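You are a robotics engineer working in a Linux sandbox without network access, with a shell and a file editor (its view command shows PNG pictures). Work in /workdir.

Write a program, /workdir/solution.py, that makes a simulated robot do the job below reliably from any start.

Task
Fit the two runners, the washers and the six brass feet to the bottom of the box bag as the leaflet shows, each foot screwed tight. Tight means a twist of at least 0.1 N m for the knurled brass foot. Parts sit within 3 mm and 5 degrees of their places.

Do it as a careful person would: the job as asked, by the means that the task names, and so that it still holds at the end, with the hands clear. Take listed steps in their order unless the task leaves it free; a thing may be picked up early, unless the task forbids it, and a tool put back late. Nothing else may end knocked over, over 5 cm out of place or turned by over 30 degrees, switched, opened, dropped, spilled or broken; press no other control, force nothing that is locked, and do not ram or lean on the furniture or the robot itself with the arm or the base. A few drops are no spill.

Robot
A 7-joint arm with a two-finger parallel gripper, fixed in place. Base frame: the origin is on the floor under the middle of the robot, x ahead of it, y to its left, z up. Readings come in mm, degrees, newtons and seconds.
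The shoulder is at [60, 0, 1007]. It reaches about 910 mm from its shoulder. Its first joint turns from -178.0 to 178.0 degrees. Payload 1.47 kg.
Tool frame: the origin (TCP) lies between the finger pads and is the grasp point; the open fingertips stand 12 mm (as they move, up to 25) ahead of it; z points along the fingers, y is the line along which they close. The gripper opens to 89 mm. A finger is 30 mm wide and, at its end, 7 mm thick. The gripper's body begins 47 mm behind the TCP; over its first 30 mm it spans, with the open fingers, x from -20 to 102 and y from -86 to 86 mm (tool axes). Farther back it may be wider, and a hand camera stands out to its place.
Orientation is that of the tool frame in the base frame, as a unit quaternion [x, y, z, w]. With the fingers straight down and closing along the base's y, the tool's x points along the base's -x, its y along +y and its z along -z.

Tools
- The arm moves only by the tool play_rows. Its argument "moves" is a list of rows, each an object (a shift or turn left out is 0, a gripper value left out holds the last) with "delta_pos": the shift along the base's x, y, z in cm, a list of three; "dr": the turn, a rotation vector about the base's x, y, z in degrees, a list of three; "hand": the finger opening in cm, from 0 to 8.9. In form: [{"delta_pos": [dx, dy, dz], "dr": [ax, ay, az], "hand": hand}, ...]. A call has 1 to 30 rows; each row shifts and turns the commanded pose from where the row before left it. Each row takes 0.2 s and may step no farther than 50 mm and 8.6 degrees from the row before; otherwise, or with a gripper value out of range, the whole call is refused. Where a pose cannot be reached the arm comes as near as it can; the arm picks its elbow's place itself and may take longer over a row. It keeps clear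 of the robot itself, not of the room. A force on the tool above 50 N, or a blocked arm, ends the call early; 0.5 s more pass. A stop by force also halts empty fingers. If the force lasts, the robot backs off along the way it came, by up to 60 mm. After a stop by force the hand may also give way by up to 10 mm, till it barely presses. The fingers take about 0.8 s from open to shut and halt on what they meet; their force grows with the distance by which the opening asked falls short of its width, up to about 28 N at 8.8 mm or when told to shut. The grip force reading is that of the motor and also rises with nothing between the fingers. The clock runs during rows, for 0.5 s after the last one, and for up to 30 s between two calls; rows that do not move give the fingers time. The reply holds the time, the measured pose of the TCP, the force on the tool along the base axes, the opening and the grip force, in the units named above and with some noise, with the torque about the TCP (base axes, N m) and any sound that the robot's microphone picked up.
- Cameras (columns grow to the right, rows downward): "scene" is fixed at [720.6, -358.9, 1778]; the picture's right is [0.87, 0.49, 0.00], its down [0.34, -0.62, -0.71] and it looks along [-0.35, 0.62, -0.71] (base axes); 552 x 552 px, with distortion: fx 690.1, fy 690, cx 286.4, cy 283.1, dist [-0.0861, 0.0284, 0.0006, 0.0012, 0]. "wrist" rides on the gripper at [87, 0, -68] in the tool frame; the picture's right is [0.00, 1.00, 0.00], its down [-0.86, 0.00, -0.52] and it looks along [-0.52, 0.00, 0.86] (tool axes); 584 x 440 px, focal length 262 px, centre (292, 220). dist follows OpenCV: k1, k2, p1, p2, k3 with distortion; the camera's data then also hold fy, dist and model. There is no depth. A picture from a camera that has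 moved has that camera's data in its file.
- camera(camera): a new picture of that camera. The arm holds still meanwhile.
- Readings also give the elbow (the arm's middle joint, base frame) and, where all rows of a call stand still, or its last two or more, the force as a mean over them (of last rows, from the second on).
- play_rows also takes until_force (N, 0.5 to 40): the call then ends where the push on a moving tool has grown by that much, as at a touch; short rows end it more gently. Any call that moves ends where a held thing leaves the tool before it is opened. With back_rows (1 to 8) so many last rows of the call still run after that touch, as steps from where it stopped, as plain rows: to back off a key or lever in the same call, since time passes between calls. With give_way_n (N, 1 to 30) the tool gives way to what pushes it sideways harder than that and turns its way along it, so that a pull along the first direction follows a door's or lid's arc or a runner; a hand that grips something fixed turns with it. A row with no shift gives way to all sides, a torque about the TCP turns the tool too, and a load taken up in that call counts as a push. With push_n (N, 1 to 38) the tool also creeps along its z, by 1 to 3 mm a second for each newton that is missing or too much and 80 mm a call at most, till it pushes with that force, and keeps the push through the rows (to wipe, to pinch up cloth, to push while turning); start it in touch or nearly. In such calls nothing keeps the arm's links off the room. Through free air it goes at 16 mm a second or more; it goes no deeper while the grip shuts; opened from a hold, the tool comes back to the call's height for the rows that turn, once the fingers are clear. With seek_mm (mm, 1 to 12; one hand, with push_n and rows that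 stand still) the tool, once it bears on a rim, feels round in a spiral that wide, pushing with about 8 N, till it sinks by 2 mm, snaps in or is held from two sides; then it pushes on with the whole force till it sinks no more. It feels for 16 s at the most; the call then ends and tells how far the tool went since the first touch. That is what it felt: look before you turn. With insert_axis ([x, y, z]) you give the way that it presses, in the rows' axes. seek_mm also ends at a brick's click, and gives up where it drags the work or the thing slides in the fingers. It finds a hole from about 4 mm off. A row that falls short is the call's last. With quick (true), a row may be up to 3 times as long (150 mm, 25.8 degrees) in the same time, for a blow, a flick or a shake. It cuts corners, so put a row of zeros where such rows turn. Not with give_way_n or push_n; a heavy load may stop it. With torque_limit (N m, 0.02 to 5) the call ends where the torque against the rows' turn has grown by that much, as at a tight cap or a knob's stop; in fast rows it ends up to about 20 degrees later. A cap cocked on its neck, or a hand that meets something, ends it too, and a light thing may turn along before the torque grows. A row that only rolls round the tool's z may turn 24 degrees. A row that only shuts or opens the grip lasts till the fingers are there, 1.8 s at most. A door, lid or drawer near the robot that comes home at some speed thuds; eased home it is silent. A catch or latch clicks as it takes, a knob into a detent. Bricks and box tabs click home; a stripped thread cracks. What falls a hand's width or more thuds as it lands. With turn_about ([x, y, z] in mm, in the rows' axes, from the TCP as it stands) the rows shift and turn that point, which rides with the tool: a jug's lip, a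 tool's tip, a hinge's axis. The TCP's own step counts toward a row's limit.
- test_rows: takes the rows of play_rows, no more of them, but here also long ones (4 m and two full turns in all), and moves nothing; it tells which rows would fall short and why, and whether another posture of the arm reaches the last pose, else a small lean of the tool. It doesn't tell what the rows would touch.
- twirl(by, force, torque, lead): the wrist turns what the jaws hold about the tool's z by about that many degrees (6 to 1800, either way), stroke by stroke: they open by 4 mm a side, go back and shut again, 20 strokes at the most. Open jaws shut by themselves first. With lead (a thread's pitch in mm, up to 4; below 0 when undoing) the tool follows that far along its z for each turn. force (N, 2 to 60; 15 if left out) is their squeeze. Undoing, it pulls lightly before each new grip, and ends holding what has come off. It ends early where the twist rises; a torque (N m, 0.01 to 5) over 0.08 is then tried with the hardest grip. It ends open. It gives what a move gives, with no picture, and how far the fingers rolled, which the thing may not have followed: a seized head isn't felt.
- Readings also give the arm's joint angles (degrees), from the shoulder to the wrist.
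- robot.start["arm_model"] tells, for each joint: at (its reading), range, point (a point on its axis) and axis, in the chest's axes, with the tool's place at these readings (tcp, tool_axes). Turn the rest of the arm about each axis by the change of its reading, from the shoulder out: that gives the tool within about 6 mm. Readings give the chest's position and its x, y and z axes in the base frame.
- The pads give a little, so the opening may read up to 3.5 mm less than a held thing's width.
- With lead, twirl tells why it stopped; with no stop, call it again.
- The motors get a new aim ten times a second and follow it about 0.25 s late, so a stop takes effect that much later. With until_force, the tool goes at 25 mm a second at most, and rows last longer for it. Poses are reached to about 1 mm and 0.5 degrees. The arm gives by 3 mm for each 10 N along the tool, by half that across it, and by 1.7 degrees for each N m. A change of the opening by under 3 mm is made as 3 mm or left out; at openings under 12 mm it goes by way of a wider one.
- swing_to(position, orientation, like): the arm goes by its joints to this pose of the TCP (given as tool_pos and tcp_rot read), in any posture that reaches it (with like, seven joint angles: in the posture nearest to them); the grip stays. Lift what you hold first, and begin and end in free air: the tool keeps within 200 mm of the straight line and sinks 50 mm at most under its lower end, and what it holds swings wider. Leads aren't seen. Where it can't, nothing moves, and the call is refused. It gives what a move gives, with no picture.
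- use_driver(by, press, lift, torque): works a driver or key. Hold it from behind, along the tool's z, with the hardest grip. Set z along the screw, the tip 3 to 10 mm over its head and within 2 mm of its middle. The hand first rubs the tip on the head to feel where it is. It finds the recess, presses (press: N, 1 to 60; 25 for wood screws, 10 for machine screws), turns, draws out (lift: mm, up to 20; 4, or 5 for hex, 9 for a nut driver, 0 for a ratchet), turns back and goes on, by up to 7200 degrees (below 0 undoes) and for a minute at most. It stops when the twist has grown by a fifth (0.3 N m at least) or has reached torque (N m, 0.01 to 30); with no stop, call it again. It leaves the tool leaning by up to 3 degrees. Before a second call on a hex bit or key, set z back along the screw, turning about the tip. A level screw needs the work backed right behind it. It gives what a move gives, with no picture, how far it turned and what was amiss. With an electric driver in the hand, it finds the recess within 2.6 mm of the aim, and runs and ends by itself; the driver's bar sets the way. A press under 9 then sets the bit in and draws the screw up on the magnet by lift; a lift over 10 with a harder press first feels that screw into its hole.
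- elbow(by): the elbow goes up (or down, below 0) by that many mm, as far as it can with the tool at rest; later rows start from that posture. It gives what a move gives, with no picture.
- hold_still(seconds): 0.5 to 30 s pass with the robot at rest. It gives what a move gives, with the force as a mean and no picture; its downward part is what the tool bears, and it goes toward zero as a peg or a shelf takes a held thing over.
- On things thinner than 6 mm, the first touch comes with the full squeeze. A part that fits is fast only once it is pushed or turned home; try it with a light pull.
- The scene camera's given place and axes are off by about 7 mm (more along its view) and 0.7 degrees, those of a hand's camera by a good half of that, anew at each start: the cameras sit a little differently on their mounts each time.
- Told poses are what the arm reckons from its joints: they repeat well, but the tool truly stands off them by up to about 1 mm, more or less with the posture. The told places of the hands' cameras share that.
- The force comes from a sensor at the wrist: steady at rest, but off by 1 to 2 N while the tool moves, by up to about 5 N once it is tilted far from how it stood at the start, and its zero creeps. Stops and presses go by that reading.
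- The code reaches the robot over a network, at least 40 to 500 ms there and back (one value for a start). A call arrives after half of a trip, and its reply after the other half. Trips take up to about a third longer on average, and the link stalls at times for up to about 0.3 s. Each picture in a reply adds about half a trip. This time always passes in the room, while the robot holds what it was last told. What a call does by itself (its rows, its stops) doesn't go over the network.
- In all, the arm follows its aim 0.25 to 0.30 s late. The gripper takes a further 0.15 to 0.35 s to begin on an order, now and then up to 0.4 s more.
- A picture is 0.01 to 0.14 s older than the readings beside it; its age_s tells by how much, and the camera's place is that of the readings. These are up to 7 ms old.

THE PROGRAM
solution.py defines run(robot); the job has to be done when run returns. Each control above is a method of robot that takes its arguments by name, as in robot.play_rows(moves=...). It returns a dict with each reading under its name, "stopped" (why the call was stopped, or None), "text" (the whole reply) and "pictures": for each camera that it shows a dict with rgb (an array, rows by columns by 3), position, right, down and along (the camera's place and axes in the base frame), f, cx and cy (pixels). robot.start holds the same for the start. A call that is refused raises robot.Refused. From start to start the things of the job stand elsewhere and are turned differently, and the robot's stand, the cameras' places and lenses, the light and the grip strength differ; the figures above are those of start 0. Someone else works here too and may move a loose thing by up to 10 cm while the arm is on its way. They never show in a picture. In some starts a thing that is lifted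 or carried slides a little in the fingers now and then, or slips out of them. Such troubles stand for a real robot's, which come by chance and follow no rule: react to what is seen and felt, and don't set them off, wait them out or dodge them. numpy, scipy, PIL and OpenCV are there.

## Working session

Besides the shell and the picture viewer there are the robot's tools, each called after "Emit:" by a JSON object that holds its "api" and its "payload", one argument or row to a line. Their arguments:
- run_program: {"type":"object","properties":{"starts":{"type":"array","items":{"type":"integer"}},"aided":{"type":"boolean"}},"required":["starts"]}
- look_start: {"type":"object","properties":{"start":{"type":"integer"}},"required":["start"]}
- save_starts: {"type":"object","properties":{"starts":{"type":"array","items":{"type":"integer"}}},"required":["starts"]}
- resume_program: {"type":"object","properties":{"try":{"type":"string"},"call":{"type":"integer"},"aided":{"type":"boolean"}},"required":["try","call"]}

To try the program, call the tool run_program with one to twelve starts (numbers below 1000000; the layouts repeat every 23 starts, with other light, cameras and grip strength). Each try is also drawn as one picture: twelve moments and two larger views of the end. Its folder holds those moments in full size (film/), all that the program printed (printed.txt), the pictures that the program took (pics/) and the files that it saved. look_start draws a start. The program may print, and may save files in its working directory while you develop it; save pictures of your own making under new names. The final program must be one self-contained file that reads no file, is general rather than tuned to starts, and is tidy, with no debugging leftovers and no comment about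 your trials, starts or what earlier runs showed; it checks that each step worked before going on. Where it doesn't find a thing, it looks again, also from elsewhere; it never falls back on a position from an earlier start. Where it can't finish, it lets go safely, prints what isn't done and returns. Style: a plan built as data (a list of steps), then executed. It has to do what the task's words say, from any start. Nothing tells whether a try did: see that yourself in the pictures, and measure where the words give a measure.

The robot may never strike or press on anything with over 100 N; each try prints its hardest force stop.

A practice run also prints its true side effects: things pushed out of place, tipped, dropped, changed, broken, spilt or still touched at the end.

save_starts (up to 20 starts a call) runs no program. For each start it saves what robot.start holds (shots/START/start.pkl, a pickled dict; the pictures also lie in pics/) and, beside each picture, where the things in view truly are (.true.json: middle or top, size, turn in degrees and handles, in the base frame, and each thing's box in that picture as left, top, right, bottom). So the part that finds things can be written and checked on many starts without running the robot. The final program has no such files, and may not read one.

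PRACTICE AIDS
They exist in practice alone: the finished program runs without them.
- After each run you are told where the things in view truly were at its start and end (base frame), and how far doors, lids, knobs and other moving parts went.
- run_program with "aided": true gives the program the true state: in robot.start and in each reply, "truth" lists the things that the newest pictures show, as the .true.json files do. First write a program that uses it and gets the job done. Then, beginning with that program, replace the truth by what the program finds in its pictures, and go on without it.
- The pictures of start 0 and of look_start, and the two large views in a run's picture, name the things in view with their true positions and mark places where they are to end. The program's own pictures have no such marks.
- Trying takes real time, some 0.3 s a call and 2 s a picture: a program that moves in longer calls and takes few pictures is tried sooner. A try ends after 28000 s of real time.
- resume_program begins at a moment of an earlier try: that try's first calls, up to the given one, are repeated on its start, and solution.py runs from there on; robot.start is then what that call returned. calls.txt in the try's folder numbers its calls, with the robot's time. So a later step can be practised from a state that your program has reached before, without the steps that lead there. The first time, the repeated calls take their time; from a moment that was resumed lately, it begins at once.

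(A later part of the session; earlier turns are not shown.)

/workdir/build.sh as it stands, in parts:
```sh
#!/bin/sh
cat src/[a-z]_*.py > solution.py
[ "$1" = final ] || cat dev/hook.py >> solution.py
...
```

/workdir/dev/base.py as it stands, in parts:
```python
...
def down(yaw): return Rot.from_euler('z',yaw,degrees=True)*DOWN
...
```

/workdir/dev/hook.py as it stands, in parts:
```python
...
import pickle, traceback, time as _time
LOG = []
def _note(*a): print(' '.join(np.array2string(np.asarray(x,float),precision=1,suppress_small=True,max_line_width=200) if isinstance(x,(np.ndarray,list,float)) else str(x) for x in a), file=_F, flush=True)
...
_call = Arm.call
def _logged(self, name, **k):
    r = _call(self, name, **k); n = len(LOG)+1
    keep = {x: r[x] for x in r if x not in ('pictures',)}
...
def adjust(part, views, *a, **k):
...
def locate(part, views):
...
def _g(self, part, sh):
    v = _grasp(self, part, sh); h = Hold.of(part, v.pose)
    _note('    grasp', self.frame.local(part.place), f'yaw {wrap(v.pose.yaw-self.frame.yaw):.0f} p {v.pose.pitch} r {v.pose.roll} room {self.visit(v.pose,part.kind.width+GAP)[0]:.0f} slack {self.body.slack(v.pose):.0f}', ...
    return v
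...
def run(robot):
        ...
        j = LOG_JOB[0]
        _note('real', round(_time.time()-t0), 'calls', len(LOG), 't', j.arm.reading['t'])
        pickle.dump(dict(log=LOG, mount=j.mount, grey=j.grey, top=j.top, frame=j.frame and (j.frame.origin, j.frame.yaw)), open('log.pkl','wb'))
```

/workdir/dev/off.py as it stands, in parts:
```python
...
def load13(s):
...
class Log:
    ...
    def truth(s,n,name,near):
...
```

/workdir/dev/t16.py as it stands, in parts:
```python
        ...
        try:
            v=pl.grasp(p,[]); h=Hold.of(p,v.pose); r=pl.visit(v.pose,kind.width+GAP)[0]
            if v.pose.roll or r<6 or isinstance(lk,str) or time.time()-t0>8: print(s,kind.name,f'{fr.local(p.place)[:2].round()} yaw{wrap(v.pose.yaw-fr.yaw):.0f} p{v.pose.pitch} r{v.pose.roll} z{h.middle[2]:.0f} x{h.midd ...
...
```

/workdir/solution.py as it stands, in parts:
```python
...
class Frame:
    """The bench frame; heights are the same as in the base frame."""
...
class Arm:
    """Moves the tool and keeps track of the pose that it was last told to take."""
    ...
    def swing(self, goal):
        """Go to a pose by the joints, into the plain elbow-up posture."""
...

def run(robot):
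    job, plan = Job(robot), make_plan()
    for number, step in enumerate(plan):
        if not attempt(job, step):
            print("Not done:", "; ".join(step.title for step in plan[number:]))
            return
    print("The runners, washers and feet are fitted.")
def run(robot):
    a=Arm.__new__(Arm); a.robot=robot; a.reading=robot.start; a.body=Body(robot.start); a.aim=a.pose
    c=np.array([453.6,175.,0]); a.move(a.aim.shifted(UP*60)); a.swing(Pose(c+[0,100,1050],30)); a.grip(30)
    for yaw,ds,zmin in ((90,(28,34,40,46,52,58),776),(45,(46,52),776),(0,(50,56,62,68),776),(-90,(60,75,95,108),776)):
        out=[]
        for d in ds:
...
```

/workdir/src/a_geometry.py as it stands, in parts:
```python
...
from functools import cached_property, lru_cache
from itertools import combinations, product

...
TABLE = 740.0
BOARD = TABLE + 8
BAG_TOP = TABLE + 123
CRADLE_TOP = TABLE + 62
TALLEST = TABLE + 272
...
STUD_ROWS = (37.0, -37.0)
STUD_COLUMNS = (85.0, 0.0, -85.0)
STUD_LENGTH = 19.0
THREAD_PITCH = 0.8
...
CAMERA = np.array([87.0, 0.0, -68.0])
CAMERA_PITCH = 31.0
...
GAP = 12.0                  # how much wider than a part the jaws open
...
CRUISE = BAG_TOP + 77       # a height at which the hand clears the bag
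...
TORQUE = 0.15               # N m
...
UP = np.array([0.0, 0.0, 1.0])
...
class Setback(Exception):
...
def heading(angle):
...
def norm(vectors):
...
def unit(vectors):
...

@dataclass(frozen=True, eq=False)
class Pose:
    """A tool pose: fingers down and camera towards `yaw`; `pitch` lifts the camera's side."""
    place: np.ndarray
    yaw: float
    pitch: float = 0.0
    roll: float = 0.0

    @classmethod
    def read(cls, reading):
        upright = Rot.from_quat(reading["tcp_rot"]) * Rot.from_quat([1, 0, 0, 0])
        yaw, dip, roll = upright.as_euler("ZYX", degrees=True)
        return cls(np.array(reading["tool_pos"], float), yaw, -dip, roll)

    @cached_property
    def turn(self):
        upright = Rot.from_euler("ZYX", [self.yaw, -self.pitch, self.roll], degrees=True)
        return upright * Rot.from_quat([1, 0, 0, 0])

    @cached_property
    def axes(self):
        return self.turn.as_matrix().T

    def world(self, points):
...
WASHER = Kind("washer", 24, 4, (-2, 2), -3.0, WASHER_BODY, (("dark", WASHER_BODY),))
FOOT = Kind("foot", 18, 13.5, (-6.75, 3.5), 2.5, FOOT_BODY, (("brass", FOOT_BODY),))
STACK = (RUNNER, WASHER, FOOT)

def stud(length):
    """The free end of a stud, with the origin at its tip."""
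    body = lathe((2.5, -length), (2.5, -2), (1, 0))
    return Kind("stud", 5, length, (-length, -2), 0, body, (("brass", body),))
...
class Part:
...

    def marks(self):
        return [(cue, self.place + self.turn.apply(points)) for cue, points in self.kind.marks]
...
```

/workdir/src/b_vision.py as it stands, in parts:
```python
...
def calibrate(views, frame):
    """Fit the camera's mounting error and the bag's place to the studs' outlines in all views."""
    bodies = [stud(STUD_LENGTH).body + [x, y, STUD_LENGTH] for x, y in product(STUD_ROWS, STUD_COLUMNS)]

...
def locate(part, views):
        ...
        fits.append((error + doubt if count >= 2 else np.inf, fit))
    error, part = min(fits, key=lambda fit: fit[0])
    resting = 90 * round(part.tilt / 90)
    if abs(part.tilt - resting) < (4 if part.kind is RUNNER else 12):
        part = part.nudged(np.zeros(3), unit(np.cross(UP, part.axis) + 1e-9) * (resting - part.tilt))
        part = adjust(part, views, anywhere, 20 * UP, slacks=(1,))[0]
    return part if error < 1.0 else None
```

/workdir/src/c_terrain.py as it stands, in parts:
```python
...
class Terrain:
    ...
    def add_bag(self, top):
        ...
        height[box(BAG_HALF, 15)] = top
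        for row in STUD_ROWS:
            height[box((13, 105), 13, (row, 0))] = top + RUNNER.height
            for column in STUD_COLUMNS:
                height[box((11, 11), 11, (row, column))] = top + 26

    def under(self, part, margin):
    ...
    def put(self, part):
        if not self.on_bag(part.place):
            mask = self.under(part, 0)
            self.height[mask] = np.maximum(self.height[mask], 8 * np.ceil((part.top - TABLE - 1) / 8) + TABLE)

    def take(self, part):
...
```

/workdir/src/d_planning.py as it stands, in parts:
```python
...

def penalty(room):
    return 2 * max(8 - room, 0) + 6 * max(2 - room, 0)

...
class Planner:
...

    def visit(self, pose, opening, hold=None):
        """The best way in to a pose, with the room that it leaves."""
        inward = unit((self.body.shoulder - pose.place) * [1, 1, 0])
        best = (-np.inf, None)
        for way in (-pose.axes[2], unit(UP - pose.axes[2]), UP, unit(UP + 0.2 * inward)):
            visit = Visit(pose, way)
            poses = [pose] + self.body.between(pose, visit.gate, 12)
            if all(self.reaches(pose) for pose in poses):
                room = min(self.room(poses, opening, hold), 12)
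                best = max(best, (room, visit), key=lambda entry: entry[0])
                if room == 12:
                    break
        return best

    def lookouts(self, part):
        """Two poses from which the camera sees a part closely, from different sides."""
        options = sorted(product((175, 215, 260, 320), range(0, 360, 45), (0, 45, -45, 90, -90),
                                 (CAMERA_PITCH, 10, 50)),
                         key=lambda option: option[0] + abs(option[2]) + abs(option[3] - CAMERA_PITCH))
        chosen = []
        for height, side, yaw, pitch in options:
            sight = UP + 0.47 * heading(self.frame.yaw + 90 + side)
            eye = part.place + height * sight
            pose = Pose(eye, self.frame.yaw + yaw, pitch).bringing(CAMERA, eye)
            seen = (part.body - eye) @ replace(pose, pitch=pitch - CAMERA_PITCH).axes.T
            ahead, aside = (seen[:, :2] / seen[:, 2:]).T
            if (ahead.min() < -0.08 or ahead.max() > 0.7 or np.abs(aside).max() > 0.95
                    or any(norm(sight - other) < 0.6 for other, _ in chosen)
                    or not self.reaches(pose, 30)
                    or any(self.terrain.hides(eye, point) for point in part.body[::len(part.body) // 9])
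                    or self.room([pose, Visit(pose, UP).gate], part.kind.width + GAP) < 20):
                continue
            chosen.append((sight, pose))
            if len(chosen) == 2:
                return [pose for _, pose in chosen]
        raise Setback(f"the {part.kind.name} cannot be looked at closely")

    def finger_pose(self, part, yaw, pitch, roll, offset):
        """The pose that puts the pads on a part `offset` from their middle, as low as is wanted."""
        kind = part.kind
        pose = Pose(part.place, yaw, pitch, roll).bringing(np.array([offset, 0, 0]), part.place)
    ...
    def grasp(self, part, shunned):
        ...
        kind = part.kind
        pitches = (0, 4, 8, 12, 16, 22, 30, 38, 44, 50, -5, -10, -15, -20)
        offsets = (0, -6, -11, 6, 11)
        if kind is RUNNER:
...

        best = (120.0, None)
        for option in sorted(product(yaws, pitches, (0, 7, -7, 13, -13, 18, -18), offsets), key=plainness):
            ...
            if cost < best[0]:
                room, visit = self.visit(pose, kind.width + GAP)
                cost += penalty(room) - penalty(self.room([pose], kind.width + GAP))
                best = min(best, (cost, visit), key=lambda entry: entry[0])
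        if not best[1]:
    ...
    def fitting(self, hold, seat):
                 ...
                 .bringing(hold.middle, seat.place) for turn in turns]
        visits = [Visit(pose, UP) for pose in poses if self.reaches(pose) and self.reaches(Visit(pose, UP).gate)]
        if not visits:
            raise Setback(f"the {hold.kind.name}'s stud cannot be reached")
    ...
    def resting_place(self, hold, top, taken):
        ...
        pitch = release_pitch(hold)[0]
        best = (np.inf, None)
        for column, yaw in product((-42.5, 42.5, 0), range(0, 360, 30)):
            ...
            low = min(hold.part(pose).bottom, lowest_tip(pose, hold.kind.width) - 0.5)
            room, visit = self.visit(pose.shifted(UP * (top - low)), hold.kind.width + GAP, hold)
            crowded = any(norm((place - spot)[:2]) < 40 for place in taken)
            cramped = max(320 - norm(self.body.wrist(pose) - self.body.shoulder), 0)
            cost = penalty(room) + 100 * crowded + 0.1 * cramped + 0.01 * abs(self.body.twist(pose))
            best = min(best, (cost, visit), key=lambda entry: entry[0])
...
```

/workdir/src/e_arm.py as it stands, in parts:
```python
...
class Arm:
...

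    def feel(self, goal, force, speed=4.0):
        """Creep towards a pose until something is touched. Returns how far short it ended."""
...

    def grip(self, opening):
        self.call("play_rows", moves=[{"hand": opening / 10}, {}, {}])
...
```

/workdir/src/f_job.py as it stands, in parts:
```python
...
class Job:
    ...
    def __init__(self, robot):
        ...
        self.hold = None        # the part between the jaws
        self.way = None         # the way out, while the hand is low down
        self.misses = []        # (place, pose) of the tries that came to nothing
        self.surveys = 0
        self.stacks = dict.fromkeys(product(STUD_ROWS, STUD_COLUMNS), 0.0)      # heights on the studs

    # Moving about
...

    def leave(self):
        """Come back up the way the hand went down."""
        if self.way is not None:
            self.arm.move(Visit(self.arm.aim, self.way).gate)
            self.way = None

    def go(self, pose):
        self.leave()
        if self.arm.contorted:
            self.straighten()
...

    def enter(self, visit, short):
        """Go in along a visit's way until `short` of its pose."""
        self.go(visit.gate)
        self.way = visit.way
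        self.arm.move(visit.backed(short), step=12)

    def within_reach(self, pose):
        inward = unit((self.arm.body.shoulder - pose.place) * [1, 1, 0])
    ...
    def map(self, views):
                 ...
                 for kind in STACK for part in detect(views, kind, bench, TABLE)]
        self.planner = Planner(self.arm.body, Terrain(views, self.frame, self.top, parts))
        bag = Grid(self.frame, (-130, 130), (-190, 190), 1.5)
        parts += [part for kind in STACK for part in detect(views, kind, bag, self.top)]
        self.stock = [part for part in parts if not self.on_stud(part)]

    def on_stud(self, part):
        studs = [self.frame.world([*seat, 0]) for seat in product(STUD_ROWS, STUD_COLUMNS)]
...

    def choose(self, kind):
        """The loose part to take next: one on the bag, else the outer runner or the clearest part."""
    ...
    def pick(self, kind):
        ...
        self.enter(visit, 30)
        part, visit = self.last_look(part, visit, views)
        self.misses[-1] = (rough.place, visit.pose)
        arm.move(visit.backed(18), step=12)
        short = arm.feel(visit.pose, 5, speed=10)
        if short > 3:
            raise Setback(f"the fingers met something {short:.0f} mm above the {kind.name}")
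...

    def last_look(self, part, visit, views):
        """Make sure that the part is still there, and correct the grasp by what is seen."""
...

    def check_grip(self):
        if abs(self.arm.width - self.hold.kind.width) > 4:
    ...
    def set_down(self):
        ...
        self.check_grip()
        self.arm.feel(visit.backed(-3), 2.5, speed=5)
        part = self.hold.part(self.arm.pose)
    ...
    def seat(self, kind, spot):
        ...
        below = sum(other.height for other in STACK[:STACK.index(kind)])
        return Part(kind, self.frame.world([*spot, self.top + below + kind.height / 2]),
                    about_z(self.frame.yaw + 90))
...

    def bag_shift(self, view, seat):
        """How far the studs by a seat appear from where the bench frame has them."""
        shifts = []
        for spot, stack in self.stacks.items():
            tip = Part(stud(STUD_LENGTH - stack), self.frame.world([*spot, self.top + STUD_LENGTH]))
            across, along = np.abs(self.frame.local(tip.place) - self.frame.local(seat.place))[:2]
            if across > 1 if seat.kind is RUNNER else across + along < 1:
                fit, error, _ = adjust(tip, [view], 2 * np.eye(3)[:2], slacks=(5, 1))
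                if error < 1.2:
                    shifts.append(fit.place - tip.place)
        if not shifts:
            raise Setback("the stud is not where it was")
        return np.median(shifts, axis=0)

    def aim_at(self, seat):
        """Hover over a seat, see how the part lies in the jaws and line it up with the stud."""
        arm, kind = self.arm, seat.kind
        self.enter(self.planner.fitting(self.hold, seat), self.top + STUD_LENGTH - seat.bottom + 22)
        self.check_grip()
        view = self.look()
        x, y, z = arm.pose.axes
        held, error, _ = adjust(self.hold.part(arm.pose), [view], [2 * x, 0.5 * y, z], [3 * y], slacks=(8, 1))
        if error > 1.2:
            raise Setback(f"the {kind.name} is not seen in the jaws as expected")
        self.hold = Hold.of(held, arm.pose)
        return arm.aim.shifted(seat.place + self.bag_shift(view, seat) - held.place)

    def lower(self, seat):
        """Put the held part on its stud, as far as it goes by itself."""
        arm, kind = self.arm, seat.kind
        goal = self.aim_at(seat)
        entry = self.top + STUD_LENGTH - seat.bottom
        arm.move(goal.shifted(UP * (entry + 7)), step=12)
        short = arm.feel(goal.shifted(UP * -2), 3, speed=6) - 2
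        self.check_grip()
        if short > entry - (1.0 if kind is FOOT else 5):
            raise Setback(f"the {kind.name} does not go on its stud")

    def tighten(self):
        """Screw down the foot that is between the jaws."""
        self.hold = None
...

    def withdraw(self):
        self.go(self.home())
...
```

```bash
cd /workdir && python3 - <<'E'
import sys; sys.path.insert(0,'/workdir/dev'); from ed import *
sub('a_geometry.py','BOARD = TABLE + 8\n','BOARD = TABLE + 8\nPEG_SHOULDER = TABLE + 16\n',
 '(("brass", FOOT_BODY),))','(("knurl", FOOT_BODY),))',
 'body = lathe((2.5, -length), (2.5, -2), (1, 0))','body = lathe((2.5, -length - sunk), (2.5, -2), (1, 0))',
 '''def stud(length):
    """The free end of a stud, with the origin at its tip."""
''','''def stud(stack):
    """What shows of a stud above a stack of parts and inside their hole; the origin is its tip."""
    length, sunk = STUD_LENGTH - stack, 1.5 if stack else 0
''')
sub('b_vision.py','stud(STUD_LENGTH).body','stud(0).body','''    @cached_property
    def dark(self):''','''    @cached_property
    def knurl(self):
        """Brass, also where it mirrors the bag's leather."""
        red, _, blue = np.log(self.colours(0.5) + 0.03)
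        return np.clip(red - blue - 0.8, self.brass, 0.45)

    @cached_property
    def dark(self):''')
between('b_vision.py','    error, part = min(fits',None,'''    error, part = min(fits, key=lambda fit: fit[0])
    if error > 1.0:
        return None
    lean = part.tilt - 90 * round(part.tilt / 90)
    resting = part.nudged(np.zeros(3), unit(np.cross(part.axis, UP) + 1e-9) * lean)
    resting, resting_error, _ = adjust(resting, views, anywhere, 20 * UP, slacks=(1, 0))
    if abs(lean) > (4 if part.kind is RUNNER else 12) and error < 0.75 * resting_error:
        return part
    if part.kind is WASHER and abs(resting.bottom - PEG_SHOULDER) < 2:
        return adjust(resting.nudged(UP * (PEG_SHOULDER - resting.bottom)), views, anywhere[:2], slacks=(1,))[0]
    return resting


''')
sub('c_terrain.py','''        for row in STUD_ROWS:
            height[box((13, 105), 13, (row, 0))] = top + RUNNER.height
            for column in STUD_COLUMNS:
                height[box((11, 11), 11, (row, column))] = top + 26
''','''        for spot in product(STUD_ROWS, STUD_COLUMNS):
            height[box((3, 3), middle=spot)] = top + STUD_LENGTH
''','''        if not self.on_bag(part.place):
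            mask = self.under(part, 0)
            self.height[mask] = np.maximum(self.height[mask], 8 * np.ceil((part.top - TABLE - 1) / 8) + TABLE)
''','''        mask = self.under(part, 0)
        self.height[mask] = np.maximum(self.height[mask], 2 * np.ceil(part.top / 2))
''')
between('d_planning.py','@dataclass','def penalty','''@dataclass(frozen=True, eq=False)
class Visit:
    """A pose low down and the path by which the hand leaves it, with the room along that path."""
    pose: Pose
    way: np.ndarray
    curl: np.ndarray = 0.0
    room: float = np.inf

    def backed(self, distance):
        return self.pose.shifted(self.way * distance + self.curl * distance ** 2)

    @property
    def length(self):
        return max(CRUISE - self.pose.place[2], 40) / self.way[2]

    def path(self, start, end, step=12):
        return [self.backed(at) for at in np.linspace(start, end, int(abs(end - start) / step) + 2)[1:]]

    def shifted(self, shift):
        return replace(self, pose=self.pose.shifted(shift))


''')
between('d_planning.py','    def visit(','    def finger_pose','''    def visit(self, pose, opening, hold=None):
        """The roomiest way in to a pose; at full stretch it has to curl towards the robot."""
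        inward = unit((self.body.shoulder - pose.place) * [1, 1, 0])
        ways = (-pose.axes[2], unit(UP - pose.axes[2]), UP)
        best, most = Visit(pose, UP, room=-np.inf), min(self.room([pose], opening, hold), 12)
        for curl, way in product((0, 1 / 1100, 1 / 500), ways):
            visit = Visit(pose, way, curl * inward)
            poses = [pose] + visit.path(0, visit.length, 10)
            if best.room < most and all(self.reaches(pose) for pose in poses):
                visit = replace(visit, room=min(self.room(poses, opening, hold), most))
                best = max(best, visit, key=lambda visit: visit.room)
        return best

    def sights(self, part):
        """Poses from which the camera has a close, free view of a part, the best first."""
        options = sorted(product((175, 215, 260, 320), (0.47, 0.85), range(0, 360, 45), (0, 45, -45, 90, -90),
                                 (CAMERA_PITCH, 10, 50)),
                         key=lambda option: option[0] * (1 + option[1]) + abs(option[3]) + abs(option[4] - 31))
        for height, slant, side, yaw, pitch in options:
            sight = UP + slant * heading(self.frame.yaw + 90 + side)
            eye = part.place + height * sight
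            pose = Pose(eye, self.frame.yaw + yaw, pitch).bringing(CAMERA, eye)
            seen = (part.body - eye) @ replace(pose, pitch=pitch - CAMERA_PITCH).axes.T
            ahead, aside = (seen[:, :2] / seen[:, 2:]).T
            if (ahead.min() > -0.08 and ahead.max() < 0.7 and np.abs(aside).max() < 0.95
                    and self.reaches(pose, 30)
                    and not any(self.terrain.hides(eye, point) for point in part.body[::len(part.body) // 9])
                    and self.room([pose, pose.shifted(UP * 40)], part.kind.width + GAP) >= 20):
                yield sight, pose

    def lookouts(self, part):
        """Two poses from which the camera sees a part closely, from different sides."""
        for apart in (0.6, 0.3):
            sights = self.sights(part)
            for first, pose in islice(sights, 1):
                for second, other in sights:
                    if norm(first - second) > apart:
                        return pose, other
        raise Setback(f"the {part.kind.name} cannot be looked at closely")

''')
sub('a_geometry.py','import combinations, product','import combinations, islice, product')
sub('d_planning.py','''                room, visit = self.visit(pose, kind.width + GAP)
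                cost += penalty(room) - penalty(self.room([pose], kind.width + GAP))
''','''                visit = self.visit(pose, kind.width + GAP)
                cost += penalty(visit.room) - penalty(self.room([pose], kind.width + GAP))
''','best = (120.0, None)','best = (np.inf, None)','''    return 2 * max(8 - room, 0) + 6 * max(2 - room, 0)''','''    return 2 * max(8 - room, 0) + 6 * max(2 - room, 0) if room > -2 else np.inf''',
'pitches = (0, 4, 8, 12, 16, 22, 30, 38, 44, 50, -5, -10, -15, -20)','pitches = (0, 2, 5, 8, 12, 16, 22, 30, 38, 44, 50, -5, -10, -15, -20)',
'offsets = (0, -6, -11, 6, 11)','offsets = (0, -6, -12, 6, 12)',
'''        visits = [Visit(pose, UP) for pose in poses if self.reaches(pose) and self.reaches(Visit(pose, UP).gate)]
''','''        visits = [Visit(pose, UP) for pose in poses if self.reaches(pose) and self.reaches(pose.shifted(UP * 50))]
''','''            room, visit = self.visit(pose.shifted''','''            visit = self.visit(pose.shifted''','cost = penalty(room) + 100','cost = penalty(visit.room) + 100')
between('f_job.py','    def leave(','    def go(','''    def leave(self):
        """Come back up the way the hand went down."""
        if self.visit:
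            visit, self.visit = self.visit, None
            risen = (self.arm.aim.place - visit.pose.place)[2] / visit.way[2]
            visit = visit.shifted(self.arm.aim.place - visit.backed(risen).place)
            self.arm.move(*visit.path(risen, max(visit.length, risen + 5), 28))

''')
between('f_job.py','    def enter(','    def within_reach','''    def enter(self, visit, short):
        """Go in along a visit's path until `short` of its pose; where it is tight, by feel."""
        self.go(visit.backed(visit.length))
        self.visit = visit
        self.arm.move(*visit.path(visit.length, short), **({"until_force": 6} if visit.room < 5 else {}))

''')
sub('f_job.py','self.way = None         # the way out, while the hand is low down','self.visit = None       # the visit on which the hand is, while it is low down',
'        self.stacks = dict.fromkeys(product(STUD_ROWS, STUD_COLUMNS), 0.0)      # heights on the studs\n','        self.fitted = []\n',
'Terrain(views, self.frame, self.top, parts))','Terrain(views, self.frame, self.top, parts + self.fitted))',
'if not self.on_stud(part)]','if not any(part.near(seat) for seat in self.fitted)]',
'''        part, visit = self.last_look(part, visit, views)
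        self.misses[-1] = (rough.place, visit.pose)
        arm.move(visit.backed(18), step=12)
        short = arm.feel(visit.pose, 5, speed=10)
''','''        shift = self.last_look(part)
        part, self.visit = part.nudged(shift), visit.shifted(shift)
        self.misses[-1] = (rough.place, visit.pose)
        short = arm.feel(self.visit.path(30, 0, 2), 5)
''','''        self.arm.feel(visit.backed(-3), 2.5, speed=5)''','''        self.arm.feel(visit.path(10, -3, 1), 2.5)''')
between('f_job.py','    def on_stud','    def choose','')
between('f_job.py','    def last_look','    def check_grip','''    def last_look(self, part):
        """Make sure that the part is still there. Returns how far it is from where it was seen."""
        view = self.look()
        if self.planner.terrain.hides(view.place, part.place):
            return np.zeros(3)
        fit, error, _ = adjust(part, [view], 2 * np.eye(3)[:2], slacks=(6, 1))
        if error > 1.2 or norm(fit.place - part.place) > 4:
            raise Setback(f"the {part.kind.name} has moved")
        return fit.place - part.place

''')
between('f_job.py','    def bag_shift','    def withdraw','''    def bag_shift(self, view, seat):
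        """How far the studs by a seat appear from where the bench frame has them."""
        shifts = []
        for spot in product(STUD_ROWS, STUD_COLUMNS):
            tip = self.frame.world([*spot, self.top + STUD_LENGTH])
            stack = sum(kind.height for kind in STACK
                        if any(self.seat(kind, spot).near(part) for part in self.fitted))
            across, along = np.abs(self.frame.local(tip) - self.frame.local(seat.place))[:2]
            if across > 1 if seat.kind is RUNNER else across + along < 1:
                fit, error, _ = adjust(Part(stud(stack), tip), [view], 2 * np.eye(3)[:2], slacks=(5, 1))
                if error < 1.2:
                    shifts.append(fit.place - tip)
        if not shifts:
            raise Setback("the stud is not where it was")
        return np.median(shifts, axis=0)

    def line_up(self, seat):
        """Hover over a seat and see how the part lies in the jaws; then aim the visit exactly."""
        arm, kind = self.arm, seat.kind
        self.enter(self.planner.fitting(self.hold, seat), self.top + STUD_LENGTH - seat.bottom + 22)
        self.check_grip()
        view, pose = self.look(), arm.pose
        x, y, z = pose.axes
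        held, error, _ = adjust(self.hold.part(pose), [view], [2 * x, 0.5 * y, z], [3 * y], slacks=(8, 1))
        if error > 1.2:
            raise Setback(f"the {kind.name} is not seen in the jaws as expected")
        self.hold = Hold.of(held, pose)
        level = replace(arm.aim, pitch=self.hold.lean) if kind is RUNNER else arm.aim
        goal = seat.place + self.bag_shift(view, seat) + arm.aim.place - pose.place
        self.visit = Visit(level.bringing(pose.axes @ (held.place - pose.place), goal), UP)

    def lower(self, seat):
        """Put the held part on its stud, as far as it goes without force."""
        kind, entry = seat.kind, self.top + STUD_LENGTH - seat.bottom
        self.line_up(seat)
        self.arm.move(self.visit.backed(entry + 6), step=12)
        short = self.arm.feel(self.visit.path(entry + 6, -2, 1), 3) - 2
        self.check_grip()
        if short > (3 if kind is RUNNER else entry - 0.3):
            raise Setback(f"the {kind.name} does not go on its stud")

    def tighten(self):
        """Screw down the foot that is between the jaws."""
        self.hold = None
        for _ in range(4):
            stopped = self.arm.act("twirl", by=1800, lead=THREAD_PITCH, torque=TORQUE)
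            if stopped and "torque" in stopped:
                return
            if stopped:
                raise Setback(f"the foot was not screwed on: {stopped}")
        raise Setback("the foot does not get tight")

    def confirm(self, seat):
        """Rise a little and see that the part sits where it belongs."""
        self.arm.move(self.arm.aim.shifted(UP * 25))
        outline = replace(seat, kind=replace(seat.kind, marks=seat.kind.marks[:1]))
        fit, error, _ = adjust(outline, [self.look()], 3 * np.eye(3)[:2], slacks=(8, 1))
        if error > 1.2 or norm(fit.place - seat.place) > 2.5:
            raise Setback(f"the {seat.kind.name} does not sit in its place")

    def fetch(self, kind):
        """Get a part into the jaws so that it can go on a stud, by way of the bag if need be."""
        for _ in range(3):
            if not self.hold:
                self.pick(kind)
            if self.ready(self.hold):
                return
            self.set_down()
        raise Setback(f"the {kind.name} cannot be taken squarely")

    def fit(self, kind, spot):
        seat = self.seat(kind, spot)
        self.fetch(kind)
        self.lower(seat)
        stock, self.stock = self.stock, None
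        if kind is FOOT:
            self.tighten()
        else:
            self.let_go()
        self.confirm(seat)
        self.leave()
        self.stock = stock
        self.fitted.append(seat)
        self.planner.terrain.put(seat)

''')
sub('f_job.py','''        return Part(kind, self.frame.world([*spot, self.top''','''        spot = (spot[0], 0) if kind is RUNNER else spot
        return Part(kind, self.frame.world([*spot, self.top''')
sub('a_geometry.py','''    def marks(self):''','''    def near(self, other):
        return self.kind is other.kind and norm(self.place - other.place) < 8

    def marks(self):''')
between('e_arm.py','    def feel(','    def grip(','''    def feel(self, path, force):
        """Creep along closely spaced poses until something is touched. Returns how far short it ended."""
        way = unit(path[-1].place - self.aim.place)
        self.follow(path, until_force=force)
        return (path[-1].place - self.pose.place) @ way

''')
E
sed -i "s/self.visit(v.pose,part.kind.width+GAP)\[0\]/v.room/" dev/hook.py; sed -i "s/r=pl.visit(v.pose,kind.width+GAP)\[0\]/r=v.room/" dev/t16.py
python3 - <<'E'
p='/workdir/dev/hook.py'; s=open(p).read()
s=s.replace("r = _call(self, name, **k); n = len(LOG)+1","t0=_time.time(); r = _call(self, name, **k); n = len(LOG)+1; REAL[name]=REAL.get(name,0)+_time.time()-t0").replace("LOG = []","LOG = []; REAL = {}").replace("j.arm.reading['t'])","j.arm.reading['t'], {k:round(v) for k,v in REAL.items()})")
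open(p,'w').write(s)
E
./build.sh; python3 dev/t16.py 1 7 11 12 13 | grep foot
cat > dev/t22.py <<'E'
exec(open('dev/off.py').read())
L=Log(sys.argv[1])
for l in L.trace:
    if ' locate ' in l and sys.argv[2] in l:
        n=int(l.split()[0]); cams=[i for i in range(n,0,-1) if L.log[i-1][0]=='camera'][:2]; kind=[k for k in STACK if k.name in l][0]
        p=np.array(l.split('[')[1].split(']')[0].split(),float); r=locate(Part(kind,p),[L.view(c) for c in cams]); o=L.truth(n,kind.name,p)
        print(n,'None' if r is None else f"{o['centre']-r.place} {r.tilt:.0f}/{o['tilt']}",end='; ')
E
python3 dev/t22.py 016_start2 foot; python3 dev/t22.py 016_start2 washer
```

```text
1 foot [ 80. 170.] yaw60 p0 r0 z21 x0 room5 sl54 [839, 818] 0.4s
1 foot [106. -89.] yaw30 p-10 r0 z23 x-6 room3 sl67 [839, 879] 5.9s
1 foot [144. -24.] yaw45 p0 r0 z21 x0 room5 sl69 [839, 839] 0.2s
7 foot [ 79. 293.] yaw30 p38 r-7 z23 x-12 room2 sl4 [818, 818] 2.1s
11 foot [-63.3 143.6 746.8] FAIL
13 foot [-70. 154.] yaw90 p-10 r0 z22 x-0 room-1 sl140 [839, 818] 6.2s
299 [ 0.6 -0.2  0.4] 0/0; 320 [-0.1  0.3  0.1] 0/0; 341 [0.3 0.1 0.2] 0/0; 369 [-0.2  0.3  0.3] 0/0; 396 [ 0.2 -0.1  0.1] 0/0; 417 [0.4 0.4 0.1] 0/0; 434 [0.8 0.5 0.8] 0/0; 451 [ 0.2 -0.2  0. ] 0/0; 468 [ 0.5 -0.1  0.4] 0/0; 485 [ 0.5  0.2 -0. ] 0/0; 502 [0.2 0.1 0.5] 0/0; 523 [-0.2  0.1  0.2] 0/0; 540 [0.1 0.2 0.3] 0/0; 557 [0.2 0.2 0.3] 0/0; 574 [ 0.3 -0.4  0.5] 0/0; 591 [ 0.4 -0.1 -0.3] 0/0; 608 [-0.1  0.2  0.4] 0/0; 625 [0.1 0.7 0.1] 0/0; 646 [-0.2  0.3  0.5] 0/0; 676 [-0.1  0.4  0.1] 0/0; 701 [-0.4  0.2 -0.4] 0/0; 729 [-0.2  0.3 -0.5] 0/0; 77 [ 0.1  0.3 -0. ] 0/0; 120 [ 0.3  0.2 -0. ] 0/0; 163 [ 0.4  0.2 -0. ] 0/0; 206 [-0.1  0.9 -0. ] 0/0; 225 [ 0.3 -0.2 -0. ] 0/0; 256 [ 0.5  0.1 -0. ] 0/0; 
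```

```bash
cd /workdir && python3 - <<'E'
exec(open('dev/off.py').read())
V,mount,fr,top,T=load13(1); print(np.round(fr.origin,2),fr.yaw,top)
s=''.join(open(f).read() for f in sorted(glob.glob('src/[a-f]_*.py')))
s+=f'''
def run(robot):
    a=Arm(robot); fr=Frame({fr.origin[:2].tolist()},{fr.yaw})
    a.move(a.aim.shifted(UP*30)); a.swing(Pose(fr.world([0,0,1050]),fr.yaw)); a.grip(30)
    for yaw,ds in ((0,(52.5,53.5,54.5,55.5,56.5)),(30,(46,48,50,52,54,56)),(-30,(48,52,54)),(45,(49,51,53))):
        out=[]
        for d in ds:
            p=Pose(fr.world([65+d,40,880]),fr.yaw+yaw); a.move(replace(a.aim,place=a.aim.place*[1,1,0]+UP*880),p,p.shifted(-UP*50),p.shifted(-UP*70),step=20)
            a.feel([p.shifted(UP*(z-880)) for z in np.arange(808,766,-2)],2); out.append((round(fr.local(a.pose.place)[0]-65,1),round({top}-a.pose.place[2],1)))
        print(yaw,[(float(x),float(y)) for x,y in out])
    a.move(a.aim.shifted(UP*150))
'''
open('solution.py','w').write(s)
E
```

```text
[554.5 175.9   0. ] 0.06682387092511902 862.964577646405
```

Emit:
{"api": "run_program", "payload": {
  "starts": [1]
}}

```text
start 1: the program ran to its end; ended at 146 s after 39 calls; force stops 0; side effects: none; picture: runs/018_start1/film.png
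truly, at the start (base frame, mm): tan leather runner middle [333.0, 173.0, 759.0], turned -89.0 degrees; tan leather runner middle [389.0, 173.0, 759.0], turned -89.0 degrees; black washer middle [449.0, 370.0, 758.0], turned -90.0 degrees; black washer middle [509.0, 370.0, 758.0], turned -90.0 degrees; black washer middle [569.0, 370.0, 758.0], turned -90.0 degrees; black washer middle [380.0, -7.0, 758.0], turned -89.0 degrees; black washer middle [440.0, -6.0, 758.0], turned -89.0 degrees; black washer middle [500.0, -5.0, 758.0], turned -89.0 degrees; knurled brass foot middle [366.0, 354.0, 747.0], turned 28.0 degrees; knurled brass foot middle [634.0, 346.0, 747.0], turned 32.0 degrees; knurled brass foot middle [489.0, 484.0, 747.0], turned 42.0 degrees; knurled brass foot middle [698.0, 152.0, 747.0], turned 97.0 degrees; knurled brass foot middle [661.0, 87.0, 747.0], turned -131.0 degrees; knurled brass foot middle [608.0, -109.0, 747.0], turned 39.0 degrees; fittings board middle [440.0, -33.0, 751.0], turned -89.0 degrees; red tint bottle middle [384.0, -194.0, 782.0], turned -94.0 degrees
truly, at the end (base frame, mm): tan leather runner middle [333.0, 173.0, 759.0], turned -89.0 degrees; tan leather runner middle [389.0, 173.0, 759.0], turned -89.0 degrees; black washer middle [449.0, 370.0, 758.0], turned -90.0 degrees; black washer middle [509.0, 370.0, 758.0], turned -90.0 degrees; black washer middle [569.0, 370.0, 758.0], turned -90.0 degrees; knurled brass foot middle [366.0, 354.0, 747.0], turned 28.0 degrees; knurled brass foot middle [634.0, 346.0, 747.0], turned 32.0 degrees; knurled brass foot middle [489.0, 484.0, 747.0], turned 42.0 degrees; knurled brass foot middle [698.0, 152.0, 747.0], turned 97.0 degrees; knurled brass foot middle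 [661.0, 87.0, 747.0], turned -131.0 degrees; knurled brass foot middle [608.0, -109.0, 747.0], turned 39.0 degrees; upturned box bag middle [550.0, 174.0, 816.0], turned -90.0 degrees; leaflet middle [833.0, 211.0, 873.0], turned -93.0 degrees; fittings board middle [509.0, 397.0, 751.0], turned -90.0 degrees; runner rest middle [361.0, 173.0, 747.0], turned -89.0 degrees; fittings board middle [440.0, -33.0, 751.0], turned -89.0 degrees
0 [(52.9, 82.1), (53.9, 82.1), (54.0, 81.8), (55.8, 81.2), (57.4, 94.8)]
30 [(46.5, 81.7), (48.2, 82.1), (50.5, 82.0), (51.8, 81.9), (53.3, 82.0), (56.6, 82.2)]
-30 [(48.8, 81.9), (52.5, 82.2), (53.9, 81.6)]
45 [(50.0, 52.7), (50.6, 94.0), (53.1, 95.4)]
```

```bash
cd /workdir && ls && wc -l src/* && cat build.sh && cat src/a_geometry.py
```

```text
__pycache__
build.sh
dev
pics
runs
shots
solution.py
src
start0
  252 src/a_geometry.py
  330 src/b_vision.py
  222 src/c_terrain.py
  224 src/d_planning.py
   87 src/e_arm.py
  362 src/f_job.py
 1477 total
#!/bin/sh
cat src/[a-z]_*.py > solution.py
[ "$1" = final ] || cat dev/hook.py >> solution.py
python3 -m py_compile solution.py
"""Fit two runners, six washers and six brass feet to the studs of an upturned box bag.

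Lengths are in mm, angles in degrees and forces in N. The bench frame has its origin under the
middle of the bag, x away from the robot and y along the bag, to the left.
"""
from dataclasses import dataclass, replace
from functools import cached_property, lru_cache
from itertools import combinations, islice, product

import cv2
import numpy as np
from scipy import ndimage
from scipy.optimize import least_squares
from scipy.spatial.transform import Rotation as Rot

# The workplace.
TABLE = 740.0
BOARD = TABLE + 8
PEG_SHOULDER = TABLE + 16
BAG_TOP = TABLE + 123
CRADLE_TOP = TABLE + 62
TALLEST = TABLE + 272
BAG_HALF = (65, 118)
CRADLE_HALF = (83, 135)
LEAFLET_LEAN = 30.0
WALL_GAP = 22.0
STUD_ROWS = (37.0, -37.0)
STUD_COLUMNS = (85.0, 0.0, -85.0)
STUD_LENGTH = 19.0
THREAD_PITCH = 0.8

# The hand, in the tool frame.
FINGER_TIP = 25.0
FINGER_HALF = 15.0
FINGER_THICKNESS = 7.0
WIDE_OPEN = 89.0
CAMERA = np.array([87.0, 0.0, -68.0])
CAMERA_PITCH = 31.0

# The arm: how far the links' axes lie off the lines from joint to joint.
ELBOW_CRANK = 22.9
FOREARM_CRANK = 12.8

GAP = 12.0                  # how much wider than a part the jaws open
PITCH_RANGE = (-20.0, 55.0)
MAX_TWIST = 145.0           # of the last joint
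MIN_BEND = 25.0             # of the wrist, which may flip over when it is straight
CRUISE = BAG_TOP + 77       # a height at which the hand clears the bag
LOOKOUT = TALLEST + 108     # a height at which the arm may swing about
TORQUE = 0.15               # N m
TRIES = 6
UP = np.array([0.0, 0.0, 1.0])

# Places in the bench frame from which the whole bench is seen, and poses close to the studs.
OVERVIEW = [np.array([x, y, TALLEST + 48]) for x, y in
            ((-210, 0), (-210, 190), (30, 190), (80, 0), (30, -250), (-210, -250), (-100, -60))]
STUD_VIEWS = [(-60, 0, CRUISE, 0, 0), (0, 0, CRUISE - 10, -90, 0), (-30, 0, CRUISE - 10, 0, CAMERA_PITCH),
              (0, 0, CRUISE - 10, 90, 0)]


class Setback(Exception):
    """A try at a step has failed; the step may be tried again."""


# ---------------------------------------------------------------------------------------------
# Geometry

def heading(angle):
    return np.array([np.cos(np.radians(angle)), np.sin(np.radians(angle)), 0.0])


def bearing(vector):
    return np.degrees(np.arctan2(vector[1], vector[0]))


def wrap(angle):
    return (angle + 180) % 360 - 180


def norm(vectors):
    return np.linalg.norm(vectors, axis=-1)


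def unit(vectors):
    return vectors / norm(vectors)[..., None]


def about_z(angle):
    return Rot.from_euler("z", angle, degrees=True)


def lathe(*profile, count=32):
    """Points on the rings (radius, height) of a turned body."""
    angles = np.linspace(0, 2 * np.pi, count, endpoint=False)
    return np.vstack([np.c_[r * np.cos(angles), r * np.sin(angles), np.full(count, z)]
                      for r, z in profile])


@dataclass(frozen=True, eq=False)
class Pose:
    """A tool pose: fingers down and camera towards `yaw`; `pitch` lifts the camera's side."""
    place: np.ndarray
    yaw: float
    pitch: float = 0.0
    roll: float = 0.0

    @classmethod
    def read(cls, reading):
        upright = Rot.from_quat(reading["tcp_rot"]) * Rot.from_quat([1, 0, 0, 0])
        yaw, dip, roll = upright.as_euler("ZYX", degrees=True)
        return cls(np.array(reading["tool_pos"], float), yaw, -dip, roll)

    @cached_property
    def turn(self):
        upright = Rot.from_euler("ZYX", [self.yaw, -self.pitch, self.roll], degrees=True)
        return upright * Rot.from_quat([1, 0, 0, 0])

    @cached_property
    def axes(self):
        return self.turn.as_matrix().T

    def world(self, points):
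        return self.place + points @ self.axes

    def shifted(self, shift):
        return replace(self, place=self.place + shift)

    def bringing(self, point, goal):
        """The same attitude, placed so that a point of the tool frame lies at `goal`."""
        return self.shifted(goal - self.world(point))


class Frame:
    """The bench frame; heights are the same as in the base frame."""

    def __init__(self, middle, yaw):
        self.origin = np.array([middle[0], middle[1], 0.0])
        self.yaw = yaw
        self.axes = about_z(yaw).as_matrix().T

    def world(self, points):
        return self.origin + np.asarray(points, float) @ self.axes

    def local(self, points):
        return (points - self.origin) @ self.axes.T


class Grid:
    """Square cells on the bench."""

    def __init__(self, frame, xs, ys, cell):
        self.frame, self.cell, self.corner = frame, cell, np.array([xs[0], ys[0]])
        self.x, self.y = np.meshgrid(np.arange(*xs, cell), np.arange(*ys, cell), indexing="ij")
        self.points = frame.world(np.dstack([self.x, self.y, np.zeros(self.x.shape)]))

    def cells(self, points):
        index = np.rint((self.frame.local(points)[..., :2] - self.corner) / self.cell).astype(int)
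        return tuple(np.clip(index[..., k], 0, self.x.shape[k] - 1) for k in (0, 1))

    def box(self, half, radius=0.0, middle=(0, 0)):
        over = [np.maximum(np.abs(along - at) - size + radius, 0)
                for along, at, size in zip((self.x, self.y), middle, half)]
        return np.hypot(*over) <= radius


# ---------------------------------------------------------------------------------------------
# The parts

@dataclass(frozen=True, eq=False)
class Kind:
    """A sort of part. Its own frame has the origin in its middle and z along its hole."""
    name: str
    width: float        # between the jaws
    height: float
    side: tuple         # heights between which its side is straight
    tips: float         # how far above its underside the fingertips should end
    body: np.ndarray    # points on its surface
    marks: tuple        # (picture layer, points) of each convex shape that shows in pictures


RUNNER_BODY = np.vstack([lathe((13, -4), (13, 4), count=16) + [x, 0, 0] for x in (-92, 0, 92)])
RUNNER_HOLES = tuple(("dark", lathe((3, 4)) + [x, 0, 0]) for x in STUD_COLUMNS)
WASHER_BODY = lathe((12, -2), (12, 2))
FOOT_BODY = lathe((9, -6.75), (9, 3.5), (8.2, 5.4), (4, 6.75))

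RUNNER = Kind("runner", 26, 8, (-4, 4), -1.0, RUNNER_BODY, (("tan", RUNNER_BODY), *RUNNER_HOLES))
WASHER = Kind("washer", 24, 4, (-2, 2), -3.0, WASHER_BODY, (("dark", WASHER_BODY),))
FOOT = Kind("foot", 18, 13.5, (-6.75, 3.5), 2.5, FOOT_BODY, (("knurl", FOOT_BODY),))
STACK = (RUNNER, WASHER, FOOT)


def stud(stack):
    """What shows of a stud above a stack of parts and inside their hole; the origin is its tip."""
    length, sunk = STUD_LENGTH - stack, 1.5 if stack else 0
    body = lathe((2.5, -length - sunk), (2.5, -2), (1, 0))
    return Kind("stud", 5, length, (-length, -2), 0, body, (("brass", body),))


@dataclass(frozen=True, eq=False)
class Part:
    kind: Kind
    place: np.ndarray
    turn: Rot = Rot.identity()

    @property
    def axis(self):
        return self.turn.apply(UP)

    @property
    def tilt(self):
        return np.degrees(np.arccos(np.clip(self.axis[2], -1, 1)))

    @cached_property
    def body(self):
        return self.place + self.turn.apply(self.kind.body)

    @property
    def bottom(self):
        return self.body[:, 2].min()

    @property
    def top(self):
        return self.body[:, 2].max()

    def near(self, other):
        return self.kind is other.kind and norm(self.place - other.place) < 8

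    def marks(self):
        return [(cue, self.place + self.turn.apply(points)) for cue, points in self.kind.marks]

    def nudged(self, shift, twist=(0, 0, 0)):
        return Part(self.kind, self.place + shift, Rot.from_rotvec(twist, degrees=True) * self.turn)


@dataclass(frozen=True, eq=False)
class Hold:
    """A part between the jaws: its middle in the tool frame, and the pitch that sets it upright."""
    kind: Kind
    middle: np.ndarray
    lean: float

    @classmethod
    def of(cls, part, pose):
        x, _, z = pose.axes @ part.axis
        return cls(part.kind, pose.axes @ (part.place - pose.place) * [1, 0, 1],
                   np.degrees(np.arctan2(x, -z)))

    def part(self, pose):
        level = Pose(np.zeros(3), 0, self.lean)
        return Part(self.kind, pose.world(self.middle), pose.turn * level.turn.inv())
```

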